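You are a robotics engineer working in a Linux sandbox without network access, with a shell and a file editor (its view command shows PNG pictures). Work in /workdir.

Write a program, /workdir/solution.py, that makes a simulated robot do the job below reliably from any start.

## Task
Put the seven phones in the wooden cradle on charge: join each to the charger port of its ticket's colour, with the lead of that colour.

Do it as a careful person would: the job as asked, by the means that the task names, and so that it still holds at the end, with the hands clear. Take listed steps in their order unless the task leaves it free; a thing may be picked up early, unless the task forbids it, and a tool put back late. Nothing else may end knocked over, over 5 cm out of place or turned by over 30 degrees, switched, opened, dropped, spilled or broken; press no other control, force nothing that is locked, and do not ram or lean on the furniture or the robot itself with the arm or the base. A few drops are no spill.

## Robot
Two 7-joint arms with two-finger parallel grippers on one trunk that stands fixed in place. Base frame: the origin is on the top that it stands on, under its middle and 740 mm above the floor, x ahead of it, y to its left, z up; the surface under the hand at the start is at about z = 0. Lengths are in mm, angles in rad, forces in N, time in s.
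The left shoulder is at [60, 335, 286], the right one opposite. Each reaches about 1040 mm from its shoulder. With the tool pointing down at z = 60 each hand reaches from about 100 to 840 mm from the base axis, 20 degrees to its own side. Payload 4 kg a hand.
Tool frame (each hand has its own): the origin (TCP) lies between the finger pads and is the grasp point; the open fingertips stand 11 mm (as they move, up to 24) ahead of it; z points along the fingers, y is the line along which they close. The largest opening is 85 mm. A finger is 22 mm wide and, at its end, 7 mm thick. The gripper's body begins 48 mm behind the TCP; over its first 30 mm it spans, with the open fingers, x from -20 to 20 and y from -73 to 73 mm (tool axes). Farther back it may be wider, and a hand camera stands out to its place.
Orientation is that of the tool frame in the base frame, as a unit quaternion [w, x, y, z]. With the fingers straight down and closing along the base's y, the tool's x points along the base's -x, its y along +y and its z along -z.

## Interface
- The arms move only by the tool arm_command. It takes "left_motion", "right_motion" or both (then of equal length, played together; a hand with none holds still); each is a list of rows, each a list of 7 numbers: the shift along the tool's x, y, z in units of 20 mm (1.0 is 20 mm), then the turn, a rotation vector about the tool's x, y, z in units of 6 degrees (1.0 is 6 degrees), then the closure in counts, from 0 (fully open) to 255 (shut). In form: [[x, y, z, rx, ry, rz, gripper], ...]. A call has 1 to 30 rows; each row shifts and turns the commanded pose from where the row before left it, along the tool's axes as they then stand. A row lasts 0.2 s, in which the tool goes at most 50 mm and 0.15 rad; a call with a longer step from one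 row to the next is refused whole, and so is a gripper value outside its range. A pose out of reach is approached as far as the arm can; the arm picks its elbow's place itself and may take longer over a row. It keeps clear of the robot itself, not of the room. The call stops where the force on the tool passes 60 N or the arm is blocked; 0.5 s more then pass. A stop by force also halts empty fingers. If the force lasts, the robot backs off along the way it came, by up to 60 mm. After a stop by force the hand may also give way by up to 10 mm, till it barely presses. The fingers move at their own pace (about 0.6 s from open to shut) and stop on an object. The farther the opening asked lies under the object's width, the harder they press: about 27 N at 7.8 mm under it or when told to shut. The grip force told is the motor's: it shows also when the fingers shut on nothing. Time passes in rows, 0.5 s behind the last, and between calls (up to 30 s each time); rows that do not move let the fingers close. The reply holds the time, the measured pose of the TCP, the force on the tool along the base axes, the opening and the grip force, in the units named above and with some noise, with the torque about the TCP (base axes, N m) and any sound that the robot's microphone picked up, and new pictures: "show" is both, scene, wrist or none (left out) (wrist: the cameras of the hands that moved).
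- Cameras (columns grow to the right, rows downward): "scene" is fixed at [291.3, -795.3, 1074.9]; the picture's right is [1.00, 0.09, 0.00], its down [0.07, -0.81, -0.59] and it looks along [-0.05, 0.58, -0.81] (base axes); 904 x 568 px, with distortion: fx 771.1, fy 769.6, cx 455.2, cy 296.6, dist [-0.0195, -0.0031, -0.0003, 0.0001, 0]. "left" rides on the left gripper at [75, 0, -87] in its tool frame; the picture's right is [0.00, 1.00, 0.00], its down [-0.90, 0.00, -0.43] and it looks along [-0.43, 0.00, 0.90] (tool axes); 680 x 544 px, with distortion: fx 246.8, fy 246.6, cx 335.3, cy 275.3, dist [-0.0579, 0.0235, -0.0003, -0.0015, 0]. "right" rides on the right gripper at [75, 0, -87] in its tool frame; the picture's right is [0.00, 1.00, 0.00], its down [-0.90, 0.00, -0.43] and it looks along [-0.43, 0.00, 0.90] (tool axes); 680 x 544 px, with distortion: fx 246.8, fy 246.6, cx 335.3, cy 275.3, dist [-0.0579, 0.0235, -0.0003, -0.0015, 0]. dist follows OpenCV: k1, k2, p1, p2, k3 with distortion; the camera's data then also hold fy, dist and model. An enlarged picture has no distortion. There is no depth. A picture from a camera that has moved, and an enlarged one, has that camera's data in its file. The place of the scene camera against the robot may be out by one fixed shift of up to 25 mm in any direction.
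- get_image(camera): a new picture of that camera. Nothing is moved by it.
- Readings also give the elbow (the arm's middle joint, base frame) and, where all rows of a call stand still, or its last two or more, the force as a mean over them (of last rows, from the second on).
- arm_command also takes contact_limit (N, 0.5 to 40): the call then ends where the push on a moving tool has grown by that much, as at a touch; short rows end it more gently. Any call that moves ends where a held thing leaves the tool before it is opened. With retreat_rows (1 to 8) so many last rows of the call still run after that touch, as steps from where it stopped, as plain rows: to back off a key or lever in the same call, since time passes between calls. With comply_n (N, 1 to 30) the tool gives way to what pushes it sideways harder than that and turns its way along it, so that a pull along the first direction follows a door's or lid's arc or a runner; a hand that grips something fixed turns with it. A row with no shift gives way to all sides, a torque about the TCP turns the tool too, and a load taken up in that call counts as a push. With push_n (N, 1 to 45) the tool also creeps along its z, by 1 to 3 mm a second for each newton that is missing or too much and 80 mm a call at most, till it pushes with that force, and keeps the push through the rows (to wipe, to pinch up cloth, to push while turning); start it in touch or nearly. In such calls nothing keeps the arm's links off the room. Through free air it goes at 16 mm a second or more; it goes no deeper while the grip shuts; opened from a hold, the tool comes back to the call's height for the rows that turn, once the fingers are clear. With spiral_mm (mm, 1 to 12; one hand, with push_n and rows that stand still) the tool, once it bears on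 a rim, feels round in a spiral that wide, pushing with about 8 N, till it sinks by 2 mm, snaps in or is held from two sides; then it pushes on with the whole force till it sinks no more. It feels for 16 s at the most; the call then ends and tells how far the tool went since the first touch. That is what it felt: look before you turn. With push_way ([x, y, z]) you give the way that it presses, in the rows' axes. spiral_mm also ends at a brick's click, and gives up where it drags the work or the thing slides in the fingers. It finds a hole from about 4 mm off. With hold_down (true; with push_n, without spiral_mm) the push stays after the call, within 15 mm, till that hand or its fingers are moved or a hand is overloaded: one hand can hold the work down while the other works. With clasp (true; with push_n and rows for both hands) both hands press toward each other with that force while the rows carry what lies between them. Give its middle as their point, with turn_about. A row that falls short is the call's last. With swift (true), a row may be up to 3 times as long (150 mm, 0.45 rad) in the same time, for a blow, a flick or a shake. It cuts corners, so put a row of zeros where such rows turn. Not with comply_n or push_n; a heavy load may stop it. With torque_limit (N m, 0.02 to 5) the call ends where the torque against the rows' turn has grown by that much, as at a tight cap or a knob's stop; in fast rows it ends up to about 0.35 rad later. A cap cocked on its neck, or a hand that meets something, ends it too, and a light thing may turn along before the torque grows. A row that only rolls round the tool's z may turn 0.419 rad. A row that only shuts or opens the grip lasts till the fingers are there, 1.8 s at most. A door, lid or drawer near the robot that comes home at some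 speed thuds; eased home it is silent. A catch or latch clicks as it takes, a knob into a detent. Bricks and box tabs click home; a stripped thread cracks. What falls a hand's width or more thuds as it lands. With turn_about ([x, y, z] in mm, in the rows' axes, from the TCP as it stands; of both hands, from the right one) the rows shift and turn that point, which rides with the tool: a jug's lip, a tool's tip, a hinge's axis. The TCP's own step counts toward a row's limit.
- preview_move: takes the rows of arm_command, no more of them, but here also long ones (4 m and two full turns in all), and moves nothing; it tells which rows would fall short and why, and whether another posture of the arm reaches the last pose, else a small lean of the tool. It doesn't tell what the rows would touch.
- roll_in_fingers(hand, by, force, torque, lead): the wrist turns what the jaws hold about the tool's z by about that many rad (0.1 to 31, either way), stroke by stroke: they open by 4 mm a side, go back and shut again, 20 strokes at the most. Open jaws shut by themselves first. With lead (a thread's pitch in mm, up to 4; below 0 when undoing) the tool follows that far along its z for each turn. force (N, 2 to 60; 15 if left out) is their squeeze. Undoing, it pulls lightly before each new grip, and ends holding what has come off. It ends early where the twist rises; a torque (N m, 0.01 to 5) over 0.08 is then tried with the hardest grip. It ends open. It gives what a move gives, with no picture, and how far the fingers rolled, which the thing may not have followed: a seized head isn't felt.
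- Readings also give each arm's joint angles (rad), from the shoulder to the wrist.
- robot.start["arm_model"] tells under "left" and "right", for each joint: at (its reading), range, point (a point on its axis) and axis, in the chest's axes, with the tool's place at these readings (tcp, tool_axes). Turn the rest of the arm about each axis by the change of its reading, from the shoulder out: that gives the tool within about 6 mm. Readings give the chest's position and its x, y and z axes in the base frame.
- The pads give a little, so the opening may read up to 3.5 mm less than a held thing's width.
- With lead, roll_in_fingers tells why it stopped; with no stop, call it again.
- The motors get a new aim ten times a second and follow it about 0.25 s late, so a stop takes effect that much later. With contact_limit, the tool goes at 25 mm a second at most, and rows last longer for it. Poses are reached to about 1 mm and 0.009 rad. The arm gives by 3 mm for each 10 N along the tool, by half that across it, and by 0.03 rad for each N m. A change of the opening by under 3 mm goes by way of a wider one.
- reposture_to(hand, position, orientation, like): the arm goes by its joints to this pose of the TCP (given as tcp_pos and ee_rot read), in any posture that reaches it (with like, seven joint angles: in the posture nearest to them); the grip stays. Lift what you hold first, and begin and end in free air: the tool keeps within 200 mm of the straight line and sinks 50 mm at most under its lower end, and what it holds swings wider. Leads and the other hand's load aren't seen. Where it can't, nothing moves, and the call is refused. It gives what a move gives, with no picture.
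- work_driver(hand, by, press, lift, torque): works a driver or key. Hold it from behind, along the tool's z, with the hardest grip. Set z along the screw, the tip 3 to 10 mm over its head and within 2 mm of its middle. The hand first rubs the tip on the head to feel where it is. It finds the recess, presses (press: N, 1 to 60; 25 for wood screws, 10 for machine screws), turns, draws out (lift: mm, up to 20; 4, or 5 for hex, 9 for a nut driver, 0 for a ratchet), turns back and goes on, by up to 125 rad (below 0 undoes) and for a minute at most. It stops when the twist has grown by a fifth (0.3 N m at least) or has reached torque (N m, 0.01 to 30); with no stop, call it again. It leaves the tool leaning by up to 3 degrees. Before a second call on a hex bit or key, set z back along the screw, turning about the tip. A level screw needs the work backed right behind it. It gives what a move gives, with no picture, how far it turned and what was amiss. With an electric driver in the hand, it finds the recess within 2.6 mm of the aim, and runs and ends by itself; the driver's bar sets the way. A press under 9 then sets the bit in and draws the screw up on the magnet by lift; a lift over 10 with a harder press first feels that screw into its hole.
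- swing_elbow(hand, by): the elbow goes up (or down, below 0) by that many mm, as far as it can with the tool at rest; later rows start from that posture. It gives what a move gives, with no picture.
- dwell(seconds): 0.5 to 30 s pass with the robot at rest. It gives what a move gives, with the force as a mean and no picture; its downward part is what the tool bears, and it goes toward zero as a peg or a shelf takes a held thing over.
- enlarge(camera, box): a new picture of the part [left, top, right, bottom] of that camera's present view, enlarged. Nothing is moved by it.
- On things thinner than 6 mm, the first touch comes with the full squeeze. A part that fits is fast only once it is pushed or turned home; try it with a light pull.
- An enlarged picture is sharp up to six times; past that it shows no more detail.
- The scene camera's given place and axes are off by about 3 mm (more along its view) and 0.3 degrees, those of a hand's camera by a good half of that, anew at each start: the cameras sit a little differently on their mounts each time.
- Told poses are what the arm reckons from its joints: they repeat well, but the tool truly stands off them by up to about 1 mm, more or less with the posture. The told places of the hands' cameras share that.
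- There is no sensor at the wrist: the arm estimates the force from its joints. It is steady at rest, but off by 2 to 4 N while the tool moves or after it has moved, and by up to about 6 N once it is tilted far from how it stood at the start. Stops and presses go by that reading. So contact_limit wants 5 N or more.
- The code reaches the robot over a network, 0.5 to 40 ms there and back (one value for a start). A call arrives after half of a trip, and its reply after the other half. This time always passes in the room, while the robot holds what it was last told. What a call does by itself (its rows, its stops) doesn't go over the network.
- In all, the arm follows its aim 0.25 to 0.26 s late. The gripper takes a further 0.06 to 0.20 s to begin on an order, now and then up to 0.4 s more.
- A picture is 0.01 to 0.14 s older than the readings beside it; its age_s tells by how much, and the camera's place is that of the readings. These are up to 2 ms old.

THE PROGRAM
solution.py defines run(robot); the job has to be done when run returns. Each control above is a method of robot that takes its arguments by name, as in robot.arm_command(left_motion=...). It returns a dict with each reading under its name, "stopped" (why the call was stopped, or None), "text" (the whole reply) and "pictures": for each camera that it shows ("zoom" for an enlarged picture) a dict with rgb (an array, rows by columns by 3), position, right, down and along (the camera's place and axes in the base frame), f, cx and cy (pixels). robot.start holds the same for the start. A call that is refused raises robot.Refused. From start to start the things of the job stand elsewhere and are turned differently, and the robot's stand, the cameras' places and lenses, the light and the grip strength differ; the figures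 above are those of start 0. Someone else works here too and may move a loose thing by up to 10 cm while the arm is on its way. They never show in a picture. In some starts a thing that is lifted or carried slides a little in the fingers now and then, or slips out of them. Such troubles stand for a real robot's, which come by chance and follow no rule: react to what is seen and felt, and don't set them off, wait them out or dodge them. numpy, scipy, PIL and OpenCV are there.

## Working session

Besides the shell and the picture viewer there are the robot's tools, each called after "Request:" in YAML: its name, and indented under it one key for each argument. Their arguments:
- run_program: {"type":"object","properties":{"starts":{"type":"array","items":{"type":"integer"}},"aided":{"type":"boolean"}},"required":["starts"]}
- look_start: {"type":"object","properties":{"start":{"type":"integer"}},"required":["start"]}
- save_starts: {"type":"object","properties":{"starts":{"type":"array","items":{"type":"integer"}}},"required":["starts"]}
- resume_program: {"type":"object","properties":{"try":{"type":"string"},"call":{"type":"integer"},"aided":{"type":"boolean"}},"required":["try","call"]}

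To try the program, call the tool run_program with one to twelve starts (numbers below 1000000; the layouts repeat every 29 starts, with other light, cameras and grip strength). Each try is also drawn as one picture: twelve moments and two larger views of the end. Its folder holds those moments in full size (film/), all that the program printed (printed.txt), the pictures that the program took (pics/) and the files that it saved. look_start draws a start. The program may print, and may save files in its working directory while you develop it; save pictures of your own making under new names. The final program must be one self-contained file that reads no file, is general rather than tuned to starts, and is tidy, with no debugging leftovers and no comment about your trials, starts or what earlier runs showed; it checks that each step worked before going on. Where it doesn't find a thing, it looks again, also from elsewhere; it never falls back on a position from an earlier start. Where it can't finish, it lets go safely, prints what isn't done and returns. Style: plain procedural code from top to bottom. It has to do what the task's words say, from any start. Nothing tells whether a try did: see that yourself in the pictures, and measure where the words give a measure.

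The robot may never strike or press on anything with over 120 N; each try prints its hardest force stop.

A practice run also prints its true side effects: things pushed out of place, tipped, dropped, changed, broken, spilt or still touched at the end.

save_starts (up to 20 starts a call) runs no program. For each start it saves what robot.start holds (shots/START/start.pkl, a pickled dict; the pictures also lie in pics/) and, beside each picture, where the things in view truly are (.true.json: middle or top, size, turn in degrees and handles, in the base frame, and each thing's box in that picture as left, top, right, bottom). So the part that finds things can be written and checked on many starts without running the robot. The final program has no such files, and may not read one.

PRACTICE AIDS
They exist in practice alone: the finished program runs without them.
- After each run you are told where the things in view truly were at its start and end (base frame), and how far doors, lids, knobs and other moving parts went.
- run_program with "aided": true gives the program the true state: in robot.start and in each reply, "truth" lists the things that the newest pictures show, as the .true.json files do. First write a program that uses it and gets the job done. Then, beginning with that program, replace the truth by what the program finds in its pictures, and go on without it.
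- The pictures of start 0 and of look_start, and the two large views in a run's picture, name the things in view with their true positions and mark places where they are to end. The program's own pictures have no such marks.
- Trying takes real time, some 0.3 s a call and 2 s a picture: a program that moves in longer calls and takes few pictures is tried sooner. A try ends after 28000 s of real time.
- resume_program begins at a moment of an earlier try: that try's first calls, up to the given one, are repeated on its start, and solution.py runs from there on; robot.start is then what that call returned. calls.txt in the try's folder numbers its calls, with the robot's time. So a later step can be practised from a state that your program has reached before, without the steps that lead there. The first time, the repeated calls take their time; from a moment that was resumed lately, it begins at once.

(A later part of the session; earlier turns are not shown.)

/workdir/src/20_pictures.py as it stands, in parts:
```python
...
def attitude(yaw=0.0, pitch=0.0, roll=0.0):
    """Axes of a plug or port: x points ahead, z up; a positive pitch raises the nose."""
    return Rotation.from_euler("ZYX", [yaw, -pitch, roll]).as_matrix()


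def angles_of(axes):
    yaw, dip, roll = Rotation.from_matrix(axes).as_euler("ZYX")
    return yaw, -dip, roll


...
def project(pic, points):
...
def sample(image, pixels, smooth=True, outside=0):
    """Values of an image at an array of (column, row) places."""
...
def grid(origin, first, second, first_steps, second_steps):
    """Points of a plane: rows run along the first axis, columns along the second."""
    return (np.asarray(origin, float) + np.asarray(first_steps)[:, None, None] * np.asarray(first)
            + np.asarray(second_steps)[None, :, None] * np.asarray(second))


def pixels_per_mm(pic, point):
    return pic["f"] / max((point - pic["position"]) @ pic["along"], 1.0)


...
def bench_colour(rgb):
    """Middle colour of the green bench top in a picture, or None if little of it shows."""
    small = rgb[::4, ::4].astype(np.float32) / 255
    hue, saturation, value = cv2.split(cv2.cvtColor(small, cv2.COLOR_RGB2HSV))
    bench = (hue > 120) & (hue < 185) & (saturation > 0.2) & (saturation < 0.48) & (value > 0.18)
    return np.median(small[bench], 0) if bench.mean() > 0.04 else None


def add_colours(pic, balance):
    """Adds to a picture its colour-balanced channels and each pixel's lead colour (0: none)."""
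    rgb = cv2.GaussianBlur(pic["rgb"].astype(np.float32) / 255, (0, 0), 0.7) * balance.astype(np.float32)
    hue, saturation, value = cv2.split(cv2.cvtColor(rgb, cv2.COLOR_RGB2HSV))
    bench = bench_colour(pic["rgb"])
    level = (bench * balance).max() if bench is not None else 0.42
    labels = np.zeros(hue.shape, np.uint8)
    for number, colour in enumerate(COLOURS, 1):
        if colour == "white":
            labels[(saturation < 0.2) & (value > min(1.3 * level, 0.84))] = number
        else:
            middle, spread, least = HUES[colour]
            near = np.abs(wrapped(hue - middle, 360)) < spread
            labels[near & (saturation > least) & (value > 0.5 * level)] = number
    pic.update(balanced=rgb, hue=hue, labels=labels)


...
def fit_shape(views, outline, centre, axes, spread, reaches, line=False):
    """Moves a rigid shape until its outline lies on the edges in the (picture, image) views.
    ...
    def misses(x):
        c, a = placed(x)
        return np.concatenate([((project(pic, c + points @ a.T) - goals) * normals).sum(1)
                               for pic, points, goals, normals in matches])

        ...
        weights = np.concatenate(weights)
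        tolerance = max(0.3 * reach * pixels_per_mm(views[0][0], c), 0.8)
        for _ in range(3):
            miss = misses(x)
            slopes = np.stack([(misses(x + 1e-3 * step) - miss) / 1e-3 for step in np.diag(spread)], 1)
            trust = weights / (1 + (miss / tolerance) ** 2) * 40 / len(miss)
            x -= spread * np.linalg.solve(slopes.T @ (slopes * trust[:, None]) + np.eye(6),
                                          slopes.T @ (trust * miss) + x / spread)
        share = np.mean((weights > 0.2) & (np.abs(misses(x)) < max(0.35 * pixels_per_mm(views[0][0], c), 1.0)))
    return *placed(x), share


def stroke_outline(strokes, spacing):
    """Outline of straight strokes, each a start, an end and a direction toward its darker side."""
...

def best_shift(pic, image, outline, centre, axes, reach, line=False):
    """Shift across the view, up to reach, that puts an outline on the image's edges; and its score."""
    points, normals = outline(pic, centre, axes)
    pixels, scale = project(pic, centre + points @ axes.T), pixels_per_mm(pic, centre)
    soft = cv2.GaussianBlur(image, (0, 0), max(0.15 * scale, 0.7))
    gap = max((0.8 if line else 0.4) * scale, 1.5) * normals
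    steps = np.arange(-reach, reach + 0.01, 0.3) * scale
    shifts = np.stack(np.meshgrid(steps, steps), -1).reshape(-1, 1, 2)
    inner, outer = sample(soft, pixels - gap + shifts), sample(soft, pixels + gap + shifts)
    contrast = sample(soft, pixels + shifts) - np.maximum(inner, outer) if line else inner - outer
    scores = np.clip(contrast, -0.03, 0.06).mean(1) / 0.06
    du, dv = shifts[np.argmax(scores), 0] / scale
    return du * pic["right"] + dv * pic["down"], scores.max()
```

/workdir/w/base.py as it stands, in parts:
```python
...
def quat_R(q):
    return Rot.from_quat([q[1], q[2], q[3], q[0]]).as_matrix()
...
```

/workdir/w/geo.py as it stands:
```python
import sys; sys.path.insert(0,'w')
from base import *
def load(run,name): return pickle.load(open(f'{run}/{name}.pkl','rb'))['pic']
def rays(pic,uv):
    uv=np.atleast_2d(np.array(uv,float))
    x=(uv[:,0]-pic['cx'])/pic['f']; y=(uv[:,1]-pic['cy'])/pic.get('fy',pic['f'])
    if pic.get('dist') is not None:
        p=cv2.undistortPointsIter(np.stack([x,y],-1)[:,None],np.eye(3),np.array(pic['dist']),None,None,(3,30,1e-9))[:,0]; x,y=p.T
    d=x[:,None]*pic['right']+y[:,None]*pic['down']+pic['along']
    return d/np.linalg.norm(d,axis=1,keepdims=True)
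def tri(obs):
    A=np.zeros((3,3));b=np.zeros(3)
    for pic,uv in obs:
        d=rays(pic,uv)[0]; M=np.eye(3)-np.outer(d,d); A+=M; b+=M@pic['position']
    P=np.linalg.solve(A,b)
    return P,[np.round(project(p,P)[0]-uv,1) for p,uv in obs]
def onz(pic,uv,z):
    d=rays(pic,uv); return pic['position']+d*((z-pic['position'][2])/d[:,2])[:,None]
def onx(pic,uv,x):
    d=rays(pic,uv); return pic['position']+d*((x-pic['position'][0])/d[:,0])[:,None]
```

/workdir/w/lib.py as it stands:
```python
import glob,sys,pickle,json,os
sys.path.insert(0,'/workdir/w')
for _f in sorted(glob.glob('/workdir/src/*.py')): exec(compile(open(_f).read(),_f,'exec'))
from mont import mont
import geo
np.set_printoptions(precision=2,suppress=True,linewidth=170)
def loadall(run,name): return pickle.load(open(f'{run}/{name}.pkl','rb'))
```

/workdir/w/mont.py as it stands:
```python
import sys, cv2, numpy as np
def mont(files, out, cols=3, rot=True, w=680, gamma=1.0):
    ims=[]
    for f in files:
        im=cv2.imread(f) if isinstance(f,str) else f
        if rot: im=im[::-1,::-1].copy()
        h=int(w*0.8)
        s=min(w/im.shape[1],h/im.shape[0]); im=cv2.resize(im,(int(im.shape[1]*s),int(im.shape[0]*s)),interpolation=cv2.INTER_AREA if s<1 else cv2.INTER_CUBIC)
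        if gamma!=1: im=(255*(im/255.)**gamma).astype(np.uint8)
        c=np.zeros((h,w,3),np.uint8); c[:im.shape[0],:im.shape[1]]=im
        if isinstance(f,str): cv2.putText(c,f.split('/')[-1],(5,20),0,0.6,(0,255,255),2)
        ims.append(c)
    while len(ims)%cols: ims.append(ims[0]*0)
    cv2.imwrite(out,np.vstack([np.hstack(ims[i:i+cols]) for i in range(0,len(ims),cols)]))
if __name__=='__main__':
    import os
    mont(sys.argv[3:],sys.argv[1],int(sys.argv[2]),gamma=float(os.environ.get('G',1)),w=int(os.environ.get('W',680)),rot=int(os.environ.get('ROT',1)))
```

View /workdir/start0/pics/000_scene.png

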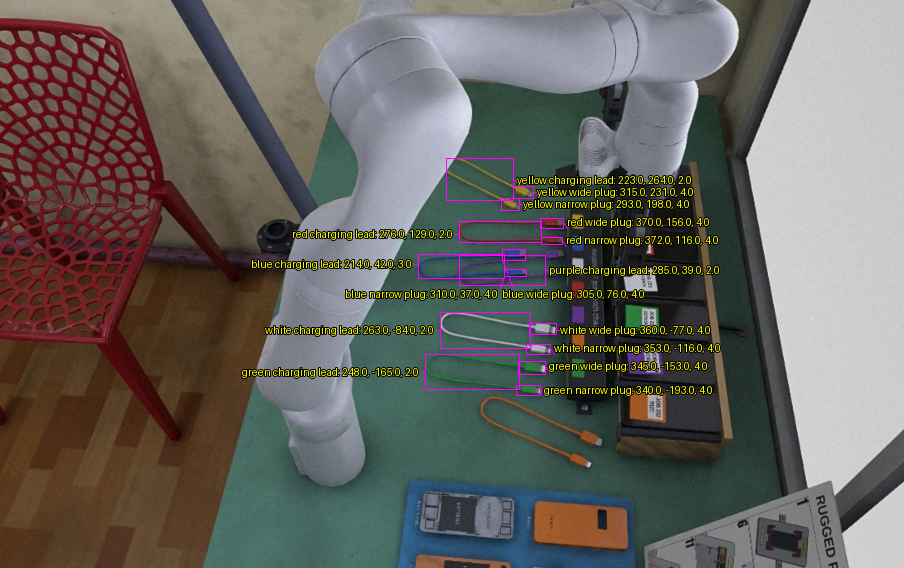

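View /workdir/w/top0.jpg

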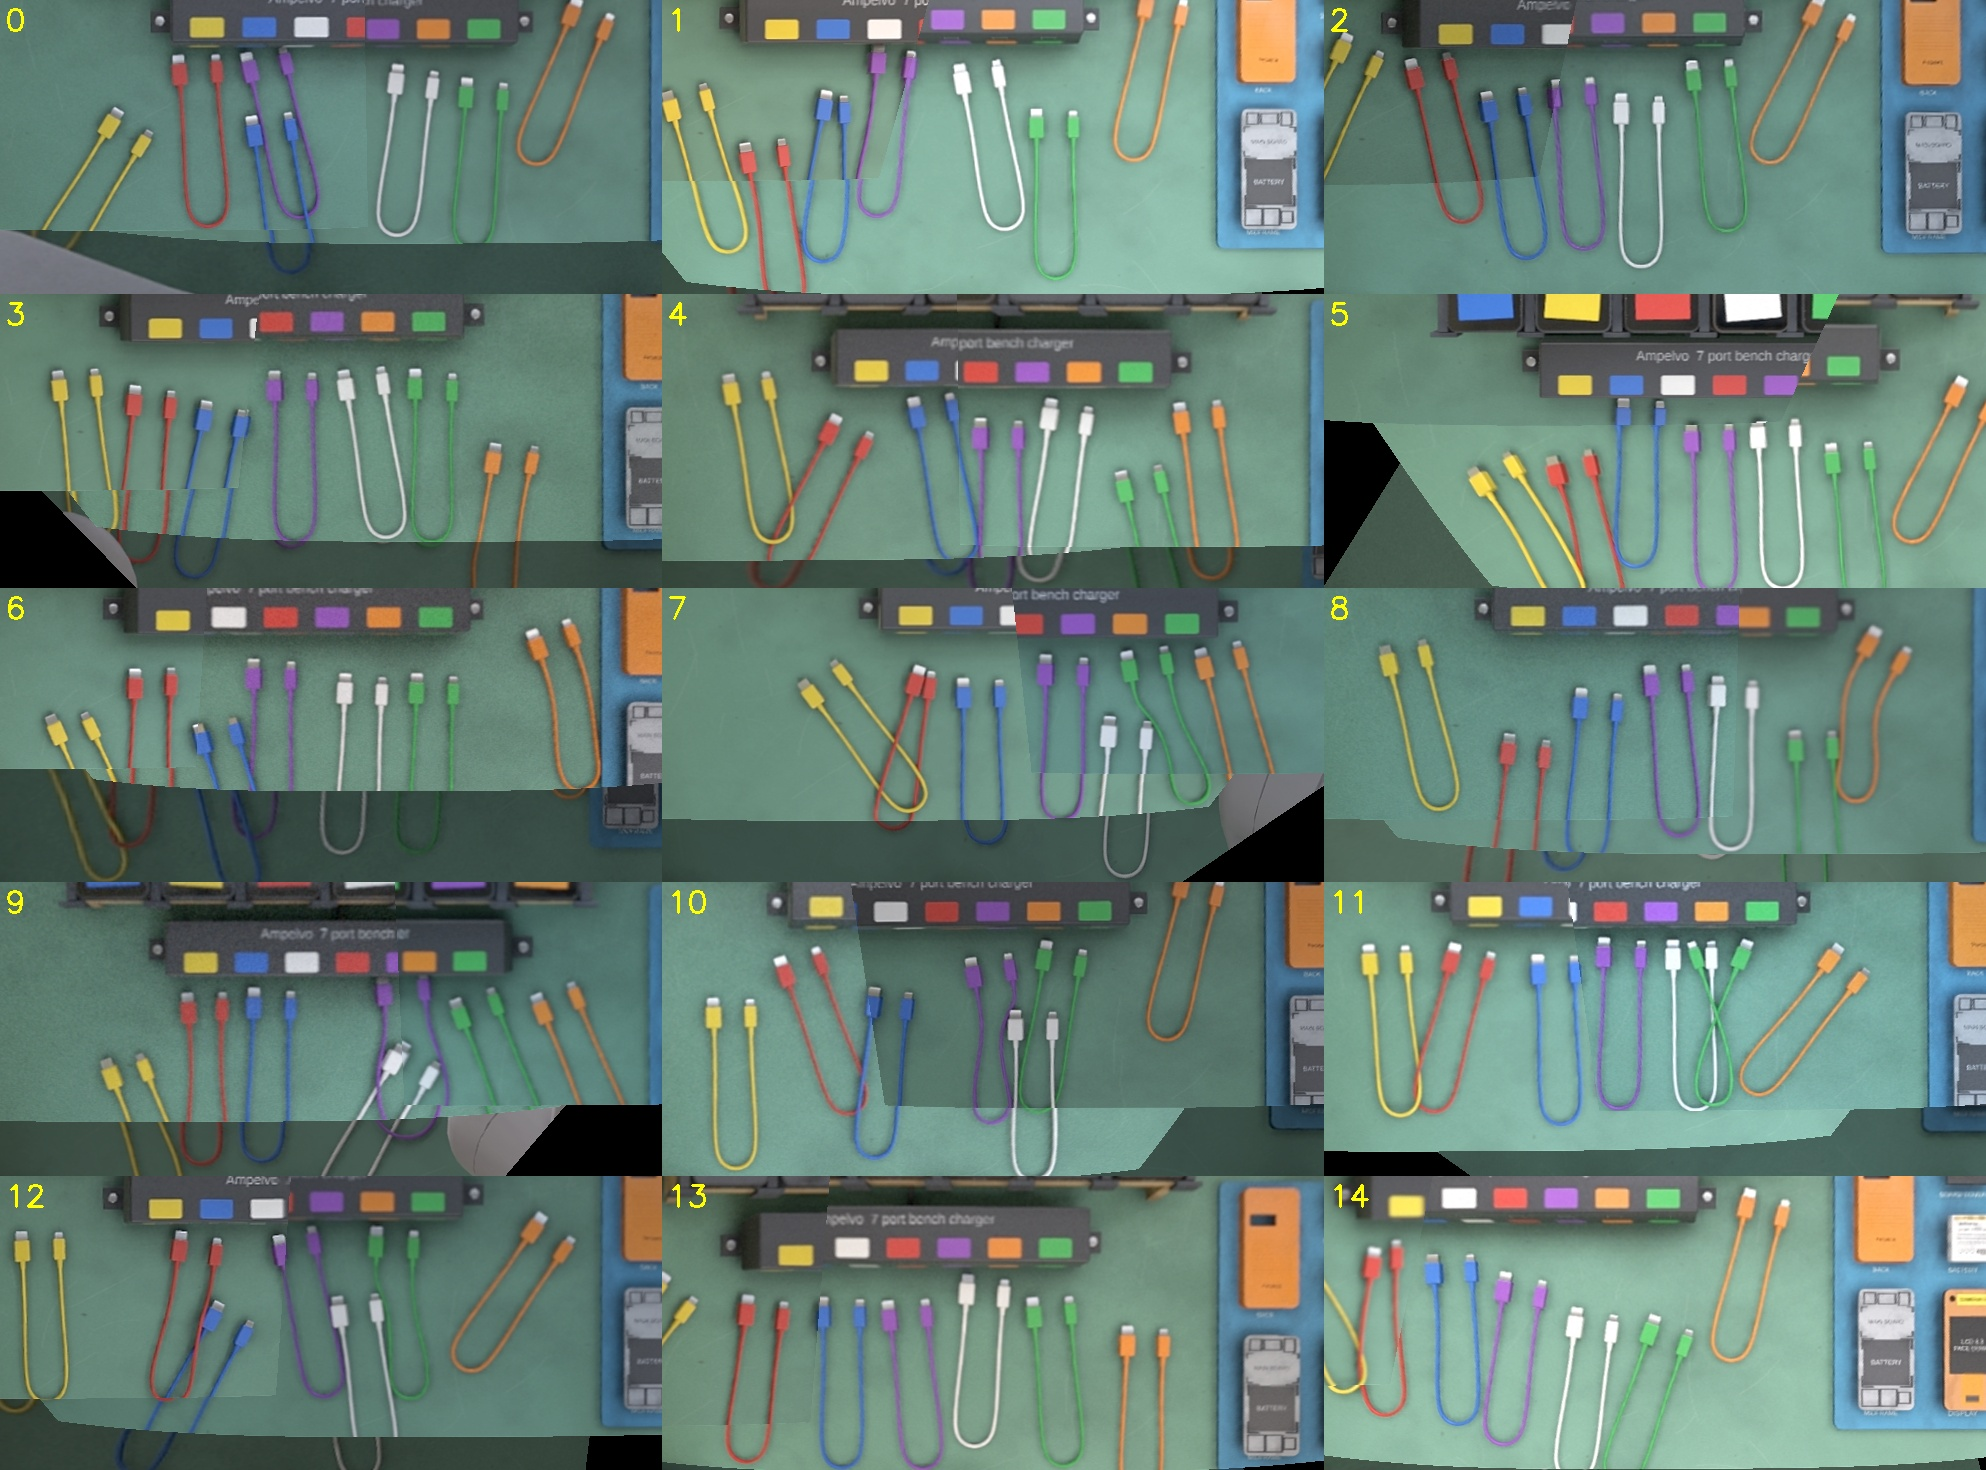

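```bash
cd /workdir; ls runs/010_start0 runs/010_start0/pics runs/004_start0 runs/005_start0 runs/006_start0 runs/007_start0 runs/003_start0 | tr '\n' ' '; cat solution.py | tail -30; python3 - <<'E'
import pickle
d=pickle.load(open('runs/010_start0/Az_left.pkl','rb'))
print({k:(v if k!='rgb' else v.shape) for k,v in d['pic'].items()})
print(d['truth'][:3]); print(d['state'])
E
```

```text
runs/003_start0: a0.pkl a1.pkl a2.pkl b0.pkl b1.pkl b2.pkl c0.pkl c1.pkl c2.pkl calls.txt film film.png pics printed.txt s.pkl solution.py  runs/004_start0: calls.txt f150.pkl f255.pkl film film.png g0.pkl g1.pkl g2.pkl g3.pkl g4.pkl g5.pkl g6.pkl pics printed.txt s.pkl solution.py  runs/005_start0: calls.txt end.pkl film film.png h0.pkl i376.pkl i380.pkl i384.pkl i389.pkl pics printed.txt solution.py  runs/006_start0: calls.txt film film.png g3.pkl g5.pkl g6.pkl o-1.3_0.pkl o-2_0.pkl o0_-1.3.pkl o0_-2.pkl o0_1.3.pkl o0_2.pkl o1.3_0.pkl o2_0.pkl o3_0.pkl pics printed.txt solution.py  runs/007_start0: calls.txt film film.png o-1.3_0.pkl o-1_-1.5.pkl o-2_0.pkl o0_-2.pkl o0_-3.pkl o0_0.pkl o0_2.pkl o0_3.pkl o1.3_0.pkl o1_1.5.pkl o2_0.pkl pics printed.txt solution.py  runs/010_start0: Az_left.pkl Az_right.pkl Bz_left.pkl Bz_right.pkl P_left.pkl P_right.pkl Pz_left.pkl Pz_right.pkl S0.pkl S1.pkl S2.pkl S3.pkl calls.txt film film.png fin_left.pkl fin_right.pkl pics printed.txt solution.py  runs/010_start0/pics: 000_left.json 000_left.png 000_right.json 000_right.png 000_scene.json 000_scene.png 002_zoom.json 002_zoom.png 003_zoom.json 003_zoom.png 005_zoom.json 005_zoom.png 006_zoom.json 006_zoom.png 009_zoom.json 009_zoom.png 010_zoom.json 010_zoom.png 012_left.json 012_left.png 013_zoom.json 013_zoom.png 014_right.json 014_right.png 015_zoom.json 015_zoom.png 017_left.json 017_left.png 018_zoom.json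 018_zoom.png 022_left.json 022_left.png 023_zoom.json 023_zoom.png 
def move2(tl, tr, still=1):
    rows = {}
    for h, (p, R, g) in (('left', tl), ('right', tr)):
        S.grip[h] = g
        rows[h] = rows_to(*S.cmd[h], np.array(p, float), R, g); S.cmd[h] = (np.array(p, float), R)
    n = max(len(r) for r in rows.values()) + still
    S.last = S.robot.arm_command(**{h+'_motion': r + [[0,0,0,0,0,0,S.grip[h]]]*(n-len(r)) for h, r in rows.items()})
    if S.last['stopped']: print(S.last['stopped'])
def run(robot):
    init(robot)
    move2(([250, 200, 130], tool_R(), 200), ([250, -160, 130], tool_R(), 200), 3)
    for h in ('left', 'right'):
        zoom(h, [335-57, 265, 335+57, 356], 'fin_'+h)
    move2(([330, 230, 120], tool_R(), 0), ([330, -50, 120], tool_R(), 0), 2)
    for h in ('left', 'right'):
        zoom(h, [335-170, 30, 335+170, 302], 'Az_'+h)
    move2(([330, 110, 120], tool_R(), 0), ([330, -170, 120], tool_R(), 0), 2)
    for h in ('left', 'right'):
        zoom(h, [335-170, 30, 335+170, 302], 'Bz_'+h)
    move2(([370, 150, 190], tool_R(0, 20), 0), ([370, -150, 190], tool_R(0, 20), 0), 2)
    for h in ('left', 'right'):
        snap(h, 'P_'+h)
        zoom(h, [335-170, 60, 335+170, 332], 'Pz_'+h)
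    if robot.start['left_tcp_pos'][0] == 430.0:
        move2(([300, 150, 130], tool_R(0, 0, -40), 0), ([300, -20, 80], tool_R(0), 200), 2)
        p = snap('left', 'S0'); zoom_at('left', p, [300, -20, 85], 150, 'S1')
        move2(([300, 300, 200], tool_R(0, 0, 0), 0), ([300, -20, 80], tool_R(0), 200), 2)
        move2(([300, 130, 100], tool_R(-90, 40, 0), 0), ([300, -20, 80], tool_R(0), 200), 2)
        p = snap('left', 'S2'); zoom_at('left', p, [300, -20, 85], 150, 'S3')
{'position': array([255.7, 230.8, 207.7]), 'right': array([-6.0e-04,  1.0e+00,  2.1e-03]), 'down': array([ 9.040e-01, -3.000e-04,  4.274e-01]), 'along': array([ 0.4274,  0.0022, -0.904 ]), 'f': 477.7, 'cx': 338.7, 'cy': 491.9, 'age_s': 0.048, 'rgb': (545, 680, 3)}Traceback (most recent call last):
  File "<stdin>", line 4, in <module>
TypeError: 'NoneType' object is not subscriptable
```

```bash
cd /workdir; python3 - <<'E'
import sys; sys.path.insert(0,'w')
from lib import *
L=[]
for run,n in [('010_start0','Az_left'),('010_start0','Bz_left'),('010_start0','Pz_left'),('010_start36','P_right'),('010_start36','Pz_right'),('010_start40','Az_right'),('004_start0','g3'),('004_start0','g6'),('006_start0','g6')]:
    L.append(loadall('runs/'+run,n)['pic']['rgb'][...,::-1])
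mont(L,'w/m.png',3,w=640,gamma=0.8)
E
```

```text
(no output)
```

View /workdir/w/m.png

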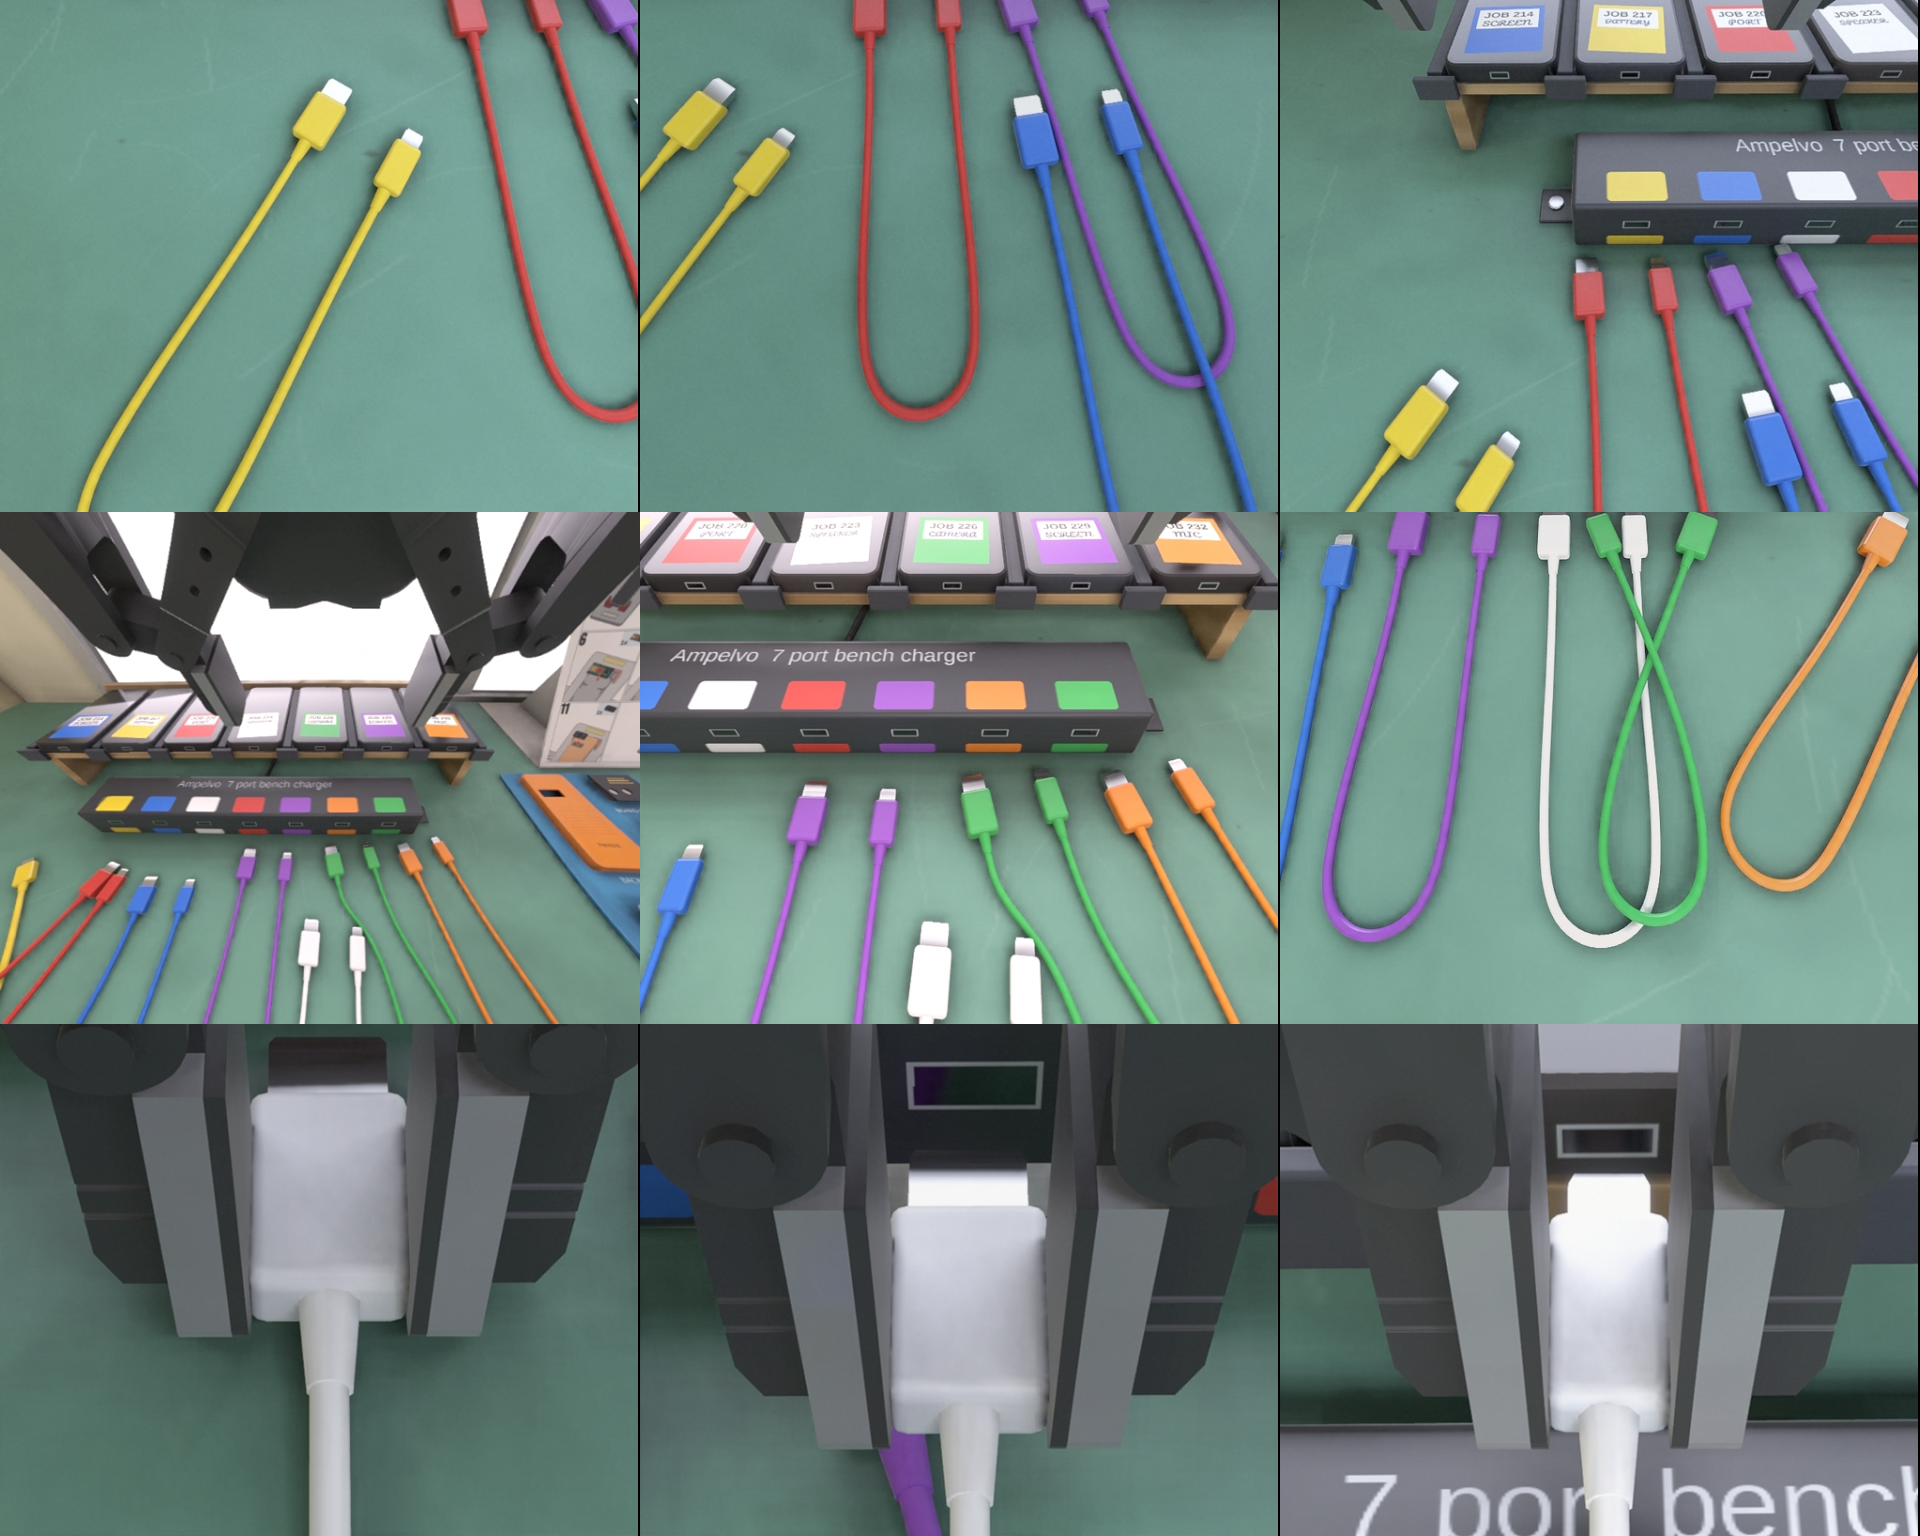

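```bash
cd /workdir; cat > src/00_head.py <<'E'
"""Joins seven phones to the charger ports of their tickets' colours, each with the lead of that colour."""
import itertools
from types import SimpleNamespace

import cv2
import numpy as np
from scipy.ndimage import gaussian_filter1d
from scipy.spatial.transform import Rotation

COLOURS = ("red", "orange", "yellow", "green", "blue", "purple", "white")
# Middle hue, hue spread (degrees) and least saturation of each colour.
HUES = {"red": (-2, 16, 0.38), "orange": (26, 12, 0.42), "yellow": (54, 16, 0.4),
        "green": (122, 20, 0.47), "blue": (224, 17, 0.42), "purple": (278, 30, 0.3)}
BENCH_RGB = np.array([76.0, 111.0, 93.5])
BENCH = len(COLOURS) + 1

# Lengths are in mm. A plug has a coloured body (length, width, height) with a metal tip ahead of it.
BODY = {"wide": np.array([23.0, 16.0, 8.5]), "narrow": np.array([22.0, 12.0, 7.0])}
TIP = {"wide": 9.0, "narrow": 6.5}
ROUNDING = 1.5
CABLE = 3.6
# The rows of ports: pitch, height, light frame (width, height), and the colour marks on top
# (height, distance behind the port, least and greatest area).
ROWS = {"wide": SimpleNamespace(pitch=50.0, height=25.3, frame=(13.8, 6.2), top=40.5, behind=12.5, area=(380, 850)),
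        "narrow": SimpleNamespace(pitch=75.0, height=72.0, frame=(10.4, 4.6), top=79.0, behind=35.0, area=(1000, 4200))}

FINGERS_DOWN = np.diag([-1.0, 1.0, -1.0])
FINGERTIP = 23.9
CAMERA = np.array([75.0, 0.0, -87.5])
CLEAR_HEIGHT = 120.0
X, Y, Z = np.eye(3)
E
python3 - <<'E'
import re
s=open('/workdir/src/20_pictures.py').read()
i=s.index('def best_shift')
s=s[:i]+'''def best_shift(pic, image, outline, centre, axes, first, second, line=False):
    """The sum of one of the first and one of the second shifts that best puts an outline on the image's edges."""
    points, normals = outline(pic, centre, axes)
    points = centre + points @ axes.T
    pixels, scale = project(pic, points), pixels_per_mm(pic, centre)
    soft = cv2.GaussianBlur(image, (0, 0), max(0.15 * scale, 0.7))
    gap = max((0.8 if line else 0.4) * scale, 1.8) * normals
    one, two = (project(pic, points + shifts[:, None]) - pixels for shifts in (first, second))
    moved = pixels + one[:, None] + two[None]
    inner, outer = sample(soft, moved - gap), sample(soft, moved + gap)
    contrast = sample(soft, moved) - np.maximum(inner, outer) if line else inner - outer
    scores = np.clip(contrast, -0.02, 0.06).mean(2) / 0.06
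    i, j = np.unravel_index(np.argmax(scores), scores.shape)
    return first[i] + second[j], scores[i, j]


def steps_along(direction, reach, step):
    return np.arange(-reach, reach + 0.01, step)[:, None] * direction
'''
s=s.replace('''        share = np.mean((weights > 0.2) & (np.abs(misses(x)) < max(0.35 * pixels_per_mm(views[0][0], c), 1.0)))''','''        near = max(0.4 * pixels_per_mm(views[0][0], c), 1.2)
        share = np.mean((weights > 0.1) * np.exp(-(misses(x) / near) ** 2))''')
s=s.replace('''    labels = np.zeros(hue.shape, np.uint8)
''','''    labels = BENCH * ((hue > 120) & (hue < 185) & (saturation > 0.15) & (value > 0.3 * level)).astype(np.uint8)
''')
s=s.replace('''each pixel's lead colour (0: none)''','''what each pixel shows: a lead colour, BENCH or 0''')
s=s.replace("pic.update(balanced=rgb, hue=hue, labels=labels)","pic.update(balanced=rgb, grey=rgb.mean(2), hue=hue, labels=labels)")
open('/workdir/src/20_pictures.py','w').write(s)
E
cat > src/30_robot.py <<'E'


# ---------------------------------------------------------------- moving and looking

def tool_axes(yaw=0.0, pitch=0.0, roll=0.0):
    return attitude(yaw, pitch, roll) @ FINGERS_DOWN


def new_hand(robot, name):
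    hand = SimpleNamespace(robot=robot, name=name, side=1 if name == "left" else -1, grip=0,
                           lens=robot.start["pictures"][name], camera_error=np.zeros(3), balance=np.ones(3))
    take_readings(hand, robot.start)
    return hand


def take_readings(hand, reply):
    w, x, y, z = reply[hand.name + "_ee_rot"]
    hand.axes = Rotation.from_quat([x, y, z, w]).as_matrix()
    hand.position = np.array(reply[hand.name + "_tcp_pos"], float)
    hand.force = np.array(reply[hand.name + "_force"], float)
    hand.width = reply[hand.name + "_grip_width"]


def play(hand, rows, **options):
    """Plays rows in as many calls as they need, up to a stop; returns the last reply."""
    for first in range(0, len(rows), 30):
        reply = hand.robot.arm_command(**{hand.name + "_motion": rows[first:first + 30]}, **options)
        take_readings(hand, reply)
        if reply["stopped"]:
            break
    return reply


def still_rows(hand, count):
    return [[0, 0, 0, 0, 0, 0, hand.grip]] * count


def move(hand, *stations, step=45.0, rest=0, **options):
    """Takes the tool through stations (position, axes) along straight lines."""
    rows, position, axes = [], hand.position, hand.axes
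    for goal, goal_axes in stations:
        turn = Rotation.from_matrix(axes.T @ goal_axes).as_rotvec()
        count = int(max(np.linalg.norm(goal - position) / step, np.linalg.norm(turn) / 0.13)) + 1
        for k in range(count):
            shift = (goal - position) / count @ axes @ Rotation.from_rotvec(turn * k / count).as_matrix()
            rows.append([*(shift / 20).tolist(), *(np.degrees(turn) / count / 6).tolist(), hand.grip])
        position, axes = goal, goal_axes
    return play(hand, rows + still_rows(hand, rest), **options)


def shift(hand, by, **options):
    return move(hand, (hand.position + by, hand.axes), **options)


def set_opening(hand, width):
    """Chooses the opening for the rows to come."""
    hand.grip = int(round(np.clip(255 * (1 - width / 85), 0, 255)))


def work_fingers(hand, width):
    set_opening(hand, width)
    play(hand, still_rows(hand, 3))


def at_height(position, height):
    return np.array([position[0], position[1], height], float)


def travel(hand, position, axes, **options):
    """Goes to a pose by way of a height that clears everything on the bench."""
    stations = [(np.asarray(position, float), axes)]
    if position[2] < CLEAR_HEIGHT:
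        stations.insert(0, (at_height(position, CLEAR_HEIGHT), axes))
    if hand.position[2] < CLEAR_HEIGHT - 5:
        stations.insert(0, (at_height(hand.position, CLEAR_HEIGHT), hand.axes))
    return move(hand, *stations, **options)


def prepared(hand, pic):
    pic["position"] = pic["position"] - hand.axes @ hand.camera_error
    add_colours(pic, hand.balance)
    return pic


def look(hand):
    return prepared(hand, hand.robot.get_image(camera=hand.name)["pictures"][hand.name])


def look_at(hand, point, span):
    """An enlarged picture of the hand's camera, about span mm wide at the given point."""
    x, y, z = hand.axes.T
    view = dict(hand.lens, position=hand.position + hand.axes @ (CAMERA - hand.camera_error),
                right=y, down=-0.903 * x - 0.43 * z, along=0.903 * z - 0.43 * x)
    whole = np.array(hand.lens["rgb"].shape[1::-1])
    size = whole * min(span * pixels_per_mm(view, point) / whole[0], 1)
    corner = np.clip(project(view, point) - size / 2, 0, whole - size)
    box = [int(v) for v in (*corner, *(corner + size))]
    return prepared(hand, hand.robot.enlarge(camera=hand.name, box=box)["pictures"]["zoom"])
E
cat > src/40_survey.py <<'E'


# ---------------------------------------------------------------- the cameras and the ports

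def finger_outline(width):
    """Edges of the finger pads on the camera's side, in the tool's frame."""
    strokes = []
    for s in (-1, 1):
        inner, outer = s * (width / 2 + 1.5), s * (width / 2 + 6.5)
        strokes += [((11, inner, -11), (11, inner, 18), -s * Y), ((11, outer, -11), (11, outer, 9), s * Y)]
        strokes += 3 * [((11, inner + 0.7 * s, -13.2), (11, outer - 0.7 * s, -13.2), -Z),
                        ((11, outer + 0.7 * s, 11.4), (11, outer + 3.7 * s, 11.4), -Z)]
    return stroke_outline(strokes, 1.0)


def fit_fingers(pic, position, axes, width):
    """How far the fingers appear off their true place, in the tool's frame, and how well they fit."""
    start, _ = best_shift(pic, pic["grey"], finger_outline(width), position, axes,
                          steps_along(pic["right"], 6, 0.3), steps_along(pic["down"], 6, 0.3))
    fits = [fit_shape([(pic, pic["grey"])], finger_outline(width + error), position + start, axes,
                      [5, 5, 5, 1e-4, 1e-4, 1e-4], [1.2, 0.8, 0.5, 0.4]) for error in np.arange(-0.4, 0.41, 0.1)]
    centre, _, share = max(fits, key=lambda fit: fit[2])
    return (centre - position) @ axes, share


def calibrate_camera(hand):
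    """Takes the camera's colour cast from the bench and the error of its place from the fingers."""
    set_opening(hand, 18.5)
    for x, y in ((250, 200), (220, 150), (280, 250)):
        travel(hand, np.array([x, hand.side * y, 130.0]), tool_axes(), rest=3)
        pic = look_at(hand, hand.position + hand.axes @ (11, 0, 3), 60)
        bench = bench_colour(pic["rgb"])
        if bench is not None:
            hand.balance = BENCH_RGB / BENCH_RGB[1] * bench[1] / bench
        error, share = fit_fingers(pic, hand.position, hand.axes, hand.width)
        if share > 0.45:
            hand.camera_error = error
            break
    set_opening(hand, 85)


def colour_marks(pic, row):
    """Colours and places of the patches that have the size of a row's marks, taken to lie at their height."""
    points = grid(row.top * Z, X, Y, np.arange(200, 680.0), np.arange(-500, 500.0))
    labels = sample(pic["labels"], project(pic, points), smooth=False)
    marks = []
    for number, colour in enumerate(COLOURS, 1):
        mask = cv2.morphologyEx(np.uint8(labels == number), cv2.MORPH_OPEN, np.ones((9, 9), np.uint8))
        _, _, stats, middles = cv2.connectedComponentsWithStats(mask)
        for (_, _, across, deep, area), (j, i) in zip(stats[1:], middles[1:]):
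            if row.area[0] < area < row.area[1] and area > 0.6 * across * deep and across > 0.5 * row.pitch:
                marks.append((colour, points[int(round(i)), int(round(j))]))
    return marks


def line_up(marks, pitch):
    """Finds the marks that form an even row; returns its middle, its yaw and each colour's offset, or None."""
    best = {}
    for (_, start), (_, end) in itertools.permutations(marks, 2):
        length = np.linalg.norm(end - start)
        if end[1] - start[1] < 0.8 * length or abs(length - 6 * pitch) > 0.2 * pitch:
            continue
        slots = np.linspace(start, end, 7)
        found = {}
        for colour, place in marks:
            distances = np.linalg.norm(slots - place, axis=1)
            if distances.min() < 0.17 * pitch:
                found[colour] = (np.argmin(distances) - 3, place)
        if len({slot for slot, _ in found.values()}) == len(found) > len(best):
            best = found
    if len(best) < len(COLOURS) - 1:
        return None
    slots, places = zip(*best.values())
    run, middle = np.polyfit(slots, np.array(places), 1)
    spare = [slot for slot in range(-3, 4) if slot not in slots]
    offsets = {colour: pitch * (best[colour][0] if colour in best else spare[0]) for colour in COLOURS}
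    return middle, np.arctan2(-run[0], run[1]), offsets


def frame_outline(size, offsets=(0,)):
    """Outline of the light frames round ports that stand side by side."""
    y, z = np.array(size) / 2
    strokes = []
    for offset, s in itertools.product(offsets, (-1, 1)):
        strokes += [((0, offset - y + 1, s * z), (0, offset + y - 1, s * z), Z),
                    ((0, offset + s * y, 1.2 - z), (0, offset + s * y, z - 1.2), Y)]
        strokes += strokes[-1:]
    return stroke_outline(strokes, 0.5 * len(offsets) ** 0.5)


def fit_row(pics, row, centre, axes):
    """Refines a row of ports by its frames; returns its centre, its axes and how well it fits."""
    def outline(pic, c, a):
        offsets = row.pitch * np.arange(-3, 4)
        columns = project(pic, c + offsets[:, None] * a[:, 1])[:, 0]
        return frame_outline(row.frame, offsets[np.abs(columns / pic["grey"].shape[1] - 0.5) < 0.48])(pic, c, a)

    starts = [best_shift(pic, pic["grey"], outline, centre, axes, steps_along(axes[:, 0], 16, 0.5),
                         steps_along(axes[:, 1], 7, 0.5), line=True)[0] for pic in pics]
    return fit_shape([(pic, pic["grey"]) for pic in pics], outline, centre + np.mean(starts, 0), axes,
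                     [3, 3, 2, 0.004, 1e-4, 0.02], [2.5, 1.8, 1.2, 1.0, 1.0], line=True)


def find_rows(hands):
    """Looks for the charger's labels and the phones' tickets, from new places until both rows are seen."""
    marks, rows = {kind: [] for kind in ROWS}, {}
    for x, y, z, pitch in ((360, 130, 200, 0.3), (440, 170, 230, 0.1), (300, 200, 170, 0.45), (400, 100, 280, 0.2)):
        for hand in hands:
            travel(hand, np.array([x, hand.side * y, z], float), tool_axes(pitch=pitch), rest=2)
            pic = look(hand)
            for kind, row in ROWS.items():
                marks[kind] += colour_marks(pic, row)
        rows = {kind: line_up(marks[kind], row.pitch) for kind, row in ROWS.items()}
        if all(rows.values()):
            return rows
    raise RuntimeError("the charger's labels or the phones' tickets were not found")


def find_ports(hands):
    """Returns the centre and the axes of the port for each (colour, kind of plug)."""
    ports = {}
    for kind, (middle, yaw, offsets) in find_rows(hands).items():
        row, axes = ROWS[kind], attitude(yaw)
        centre = at_height(middle - row.behind * axes[:, 0], row.height)
        for back in (40, 70, 20):
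            pics = []
            for hand in hands:
                spot = centre + hand.side * 1.8 * row.pitch * axes[:, 1]
                travel(hand, at_height(spot - back * X + hand.side * 30 * Y, CLEAR_HEIGHT + 10), tool_axes(pitch=0.3), rest=2)
                pics.append(look_at(hand, spot, 3.4 * row.pitch))
            found, found_axes, share = fit_row(pics, row, centre, axes)
            if share > 0.5:
                break
        else:
            raise RuntimeError(f"the ports for the {kind} plugs were not found")
        for colour, offset in offsets.items():
            ports[colour, kind] = SimpleNamespace(centre=found + offset * found_axes[:, 1], axes=found_axes)
    return ports
E
cat > w/t7.py <<'E'
from lib import *
import time
for run in sorted(glob.glob('runs/010*')):
    marks={k:[] for k in ROWS}; Z_=[]
    for h in ('left','right'):
        d=loadall(run,'fin_'+h); pic=d['pic']; st=d['state']; add_colours(pic,np.ones(3))
        t0=time.time()
        R=geo.quat_R(st[h+'_ee_rot'])
        err,share=fit_fingers(pic,np.array(st[h+'_tcp_pos']),R,st[h+'_grip_width'])
        b=bench_colour(pic['rgb']); bal=BENCH_RGB/BENCH_RGB[1]*b[1]/b
        print(run,h,err,round(share,2),bal,round(time.time()-t0,2))
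        for n in ('P_','Pz_'):
            d=loadall(run,n+h); p=d['pic']; p['position']=p['position']-geo.quat_R(d['state'][h+'_ee_rot'])@err; add_colours(p,bal)
            if n=='P_':
                for k,row in ROWS.items(): marks[k]+=colour_marks(p,row)
            else: Z_.append(p)
    for k,row in ROWS.items():
        r=line_up(marks[k],row.pitch)
        if r is None: print(k,marks[k]); continue
        m,yaw,off=r; ax=attitude(yaw); c=at_height(m-row.behind*ax[:,0],row.height)
        f,fa,sh=fit_row(Z_,row,c,ax)
        print('  ',k,len(marks[k]),c,round(yaw,3),''.join(c_[0] for c_ in sorted(off,key=lambda c:-off[c])),'->',f,np.degrees(angles_of(fa)),round(sh,2))
E
python3 w/t7.py
```

```text
runs/010_start0 left [ 0.71  0.13 -4.87] 0.91 [1.   1.   0.91] 0.1
runs/010_start0 right [ 0.77 -1.64  2.27] 0.92 [0.98 1.   0.91] 0.08
wide [('red', array([415. , -21. ,  40.5])), ('orange', array([ 414. , -121. ,   40.5])), ('yellow', array([414. , 130. ,  40.5])), ('blue', array([413. ,  80. ,  40.5])), ('purple', array([415. , -71. ,  40.5])), ('white', array([414. ,  30. ,  40.5])), ('white', array([ 528. , -235. ,   40.5])), ('white', array([ 579. , -333. ,   40.5])), ('red', array([414. , -20. ,  40.5])), ('orange', array([ 415. , -121. ,   40.5])), ('orange', array([ 498. , -450. ,   40.5])), ('yellow', array([415. , 130. ,  40.5])), ('yellow', array([492. , 250. ,  40.5])), ('blue', array([414. ,  79. ,  40.5])), ('purple', array([414. , -71. ,  40.5])), ('white', array([414. ,  30. ,  40.5])), ('white', array([ 577. , -265. ,   40.5]))]
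narrow [('white', array([517., -25.,  79.])), ('white', array([ 565., -248.,   79.])), ('white', array([566., 132.,  79.])), ('white', array([565., 208.,  79.])), ('white', array([569.,  60.,  79.])), ('orange', array([ 376., -333.,   79.])), ('yellow', array([494., 135.,  79.])), ('blue', array([494., 206.,  79.])), ('white', array([499., -16.,  79.])), ('white', array([ 520., -173.,   79.])), ('white', array([568., 129.,  79.])), ('white', array([566.,  61.,  79.])), ('white', array([ 580., -246.,   79.]))]
runs/010_start36 left [ 2.01 -0.97  0.26] 0.53 [0.99 1.   0.93] 0.09
runs/010_start36 right [-0.74  0.35 -0.57] 0.84 [0.94 1.   0.95] 0.08
   wide 18 [402.93 -69.09  25.3 ] -0.004 ybwrpog -> [400.17 -70.02  26.51] [-0.21 -0.   -0.01] 0.72
narrow [('red', array([501.,   0.,  79.])), ('yellow', array([500.,  80.,  79.])), ('white', array([516., -79.,  79.])), ('white', array([ 536., -242.,   79.])), ('white', array([ 562., -159.,   79.])), ('white', array([569.,  80.,  79.])), ('orange', array([ 375., -365.,   79.])), ('orange', array([ 495., -298.,   79.])), ('yellow', array([497.,  86.,  79.])), ('blue', array([497., 162.,  79.])), ('purple', array([ 495., -224.,   79.])), ('white', array([563.,  82.,  79.])), ('white', array([553., 151.,  79.]))]
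runs/010_start40 left [ 0.94  0.68 -2.23] 0.98 [0.99 1.   0.9 ] 0.09
runs/010_start40 right [1.06 1.94 0.08] 0.96 [0.96 1.   0.93] 0.08
   wide 20 [402.21  30.41  25.3 ] 0.001 ybwrpog -> [399.64  29.6   26.12] [ 0.05 -0.   -0.  ] 0.89
   narrow 15 [460.22  29.63  72.  ] 0.004 byrwgpo -> [469.66  29.62  73.06] [ 0.09 -0.    0.03] 0.56
runs/010_start44 left [ 0.17 -0.21  1.74] 0.93 [1. 1. 1.] 0.08
runs/010_start44 right [-1.75 -1.21  0.94] 0.88 [1.   1.   0.99] 0.09
   wide 17 [400.79 -19.9   25.3 ] 0.004 ybwrpog -> [398.48 -20.33  25.69] [ 0.39 -0.   -0.  ] 0.7
   narrow 10 [458.86 -20.18  72.  ] 0.005 byrwgpo -> [469.31 -19.59  71.85] [ 0.37 -0.   -0.01] 0.47
runs/010_start51 left [-2.2  -0.4  -0.51] 0.95 [1.11 1.   0.87] 0.08
runs/010_start51 right [ 0.01 -0.6   0.65] 0.96 [1.01 1.   0.89] 0.09
   wide 14 [351.79 -69.96  25.3 ] -0.004 ybwrpog -> [349.8  -70.19  25.74] [-0.06  0.    0.05] 0.85
narrow [('red', array([445.,   4.,  79.])), ('yellow', array([445.,  82.,  79.])), ('blue', array([445., 157.,  79.])), ('white', array([500.,   1.,  79.])), ('white', array([ 520., -222.,   79.])), ('white', array([ 519., -148.,   79.])), ('white', array([519.,  81.,  79.])), ('white', array([519., 157.,  79.])), ('red', array([444.,   6.,  79.])), ('orange', array([ 353., -364.,   79.])), ('orange', array([ 445., -298.,   79.])), ('yellow', array([444.,  84.,  79.])), ('blue', array([444., 157.,  79.])), ('purple', array([ 444., -223.,   79.])), ('white', array([458., -70.,  79.])), ('white', array([510.,  11.,  79.])), ('white', array([518.,  80.,  79.])), ('white', array([520., -74.,  79.])), ('white', array([ 520., -223.,   79.])), ('white', array([ 522., -146.,   79.])), ('white', array([534., 149.,  79.]))]
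runs/010_start67 left [-0.83  1.9   3.19] 0.96 [0.98 1.   0.98] 0.08
runs/010_start67 right [-2.73 -0.7   2.74] 1.0 [0.95 1.   0.98] 0.08
   wide 19 [351.5  -19.29  25.3 ] -0.0 ybwrpog -> [349.66 -20.02  26.69] [-0.19 -0.    0.02] 0.59
narrow [('red', array([447.,  55.,  79.])), ('yellow', array([446., 132.,  79.])), ('blue', array([445., 207.,  79.])), ('white', array([ 529., -247.,   79.])), ('white', array([519.,  64.,  79.])), ('red', array([444.,  58.,  79.])), ('orange', array([ 340., -330.,   79.])), ('yellow', array([444., 134.,  79.])), ('purple', array([ 445., -172.,   79.])), ('white', array([458., -20.,  79.])), ('white', array([ 515., -240.,   79.])), ('white', array([518., -96.,  79.]))]
```

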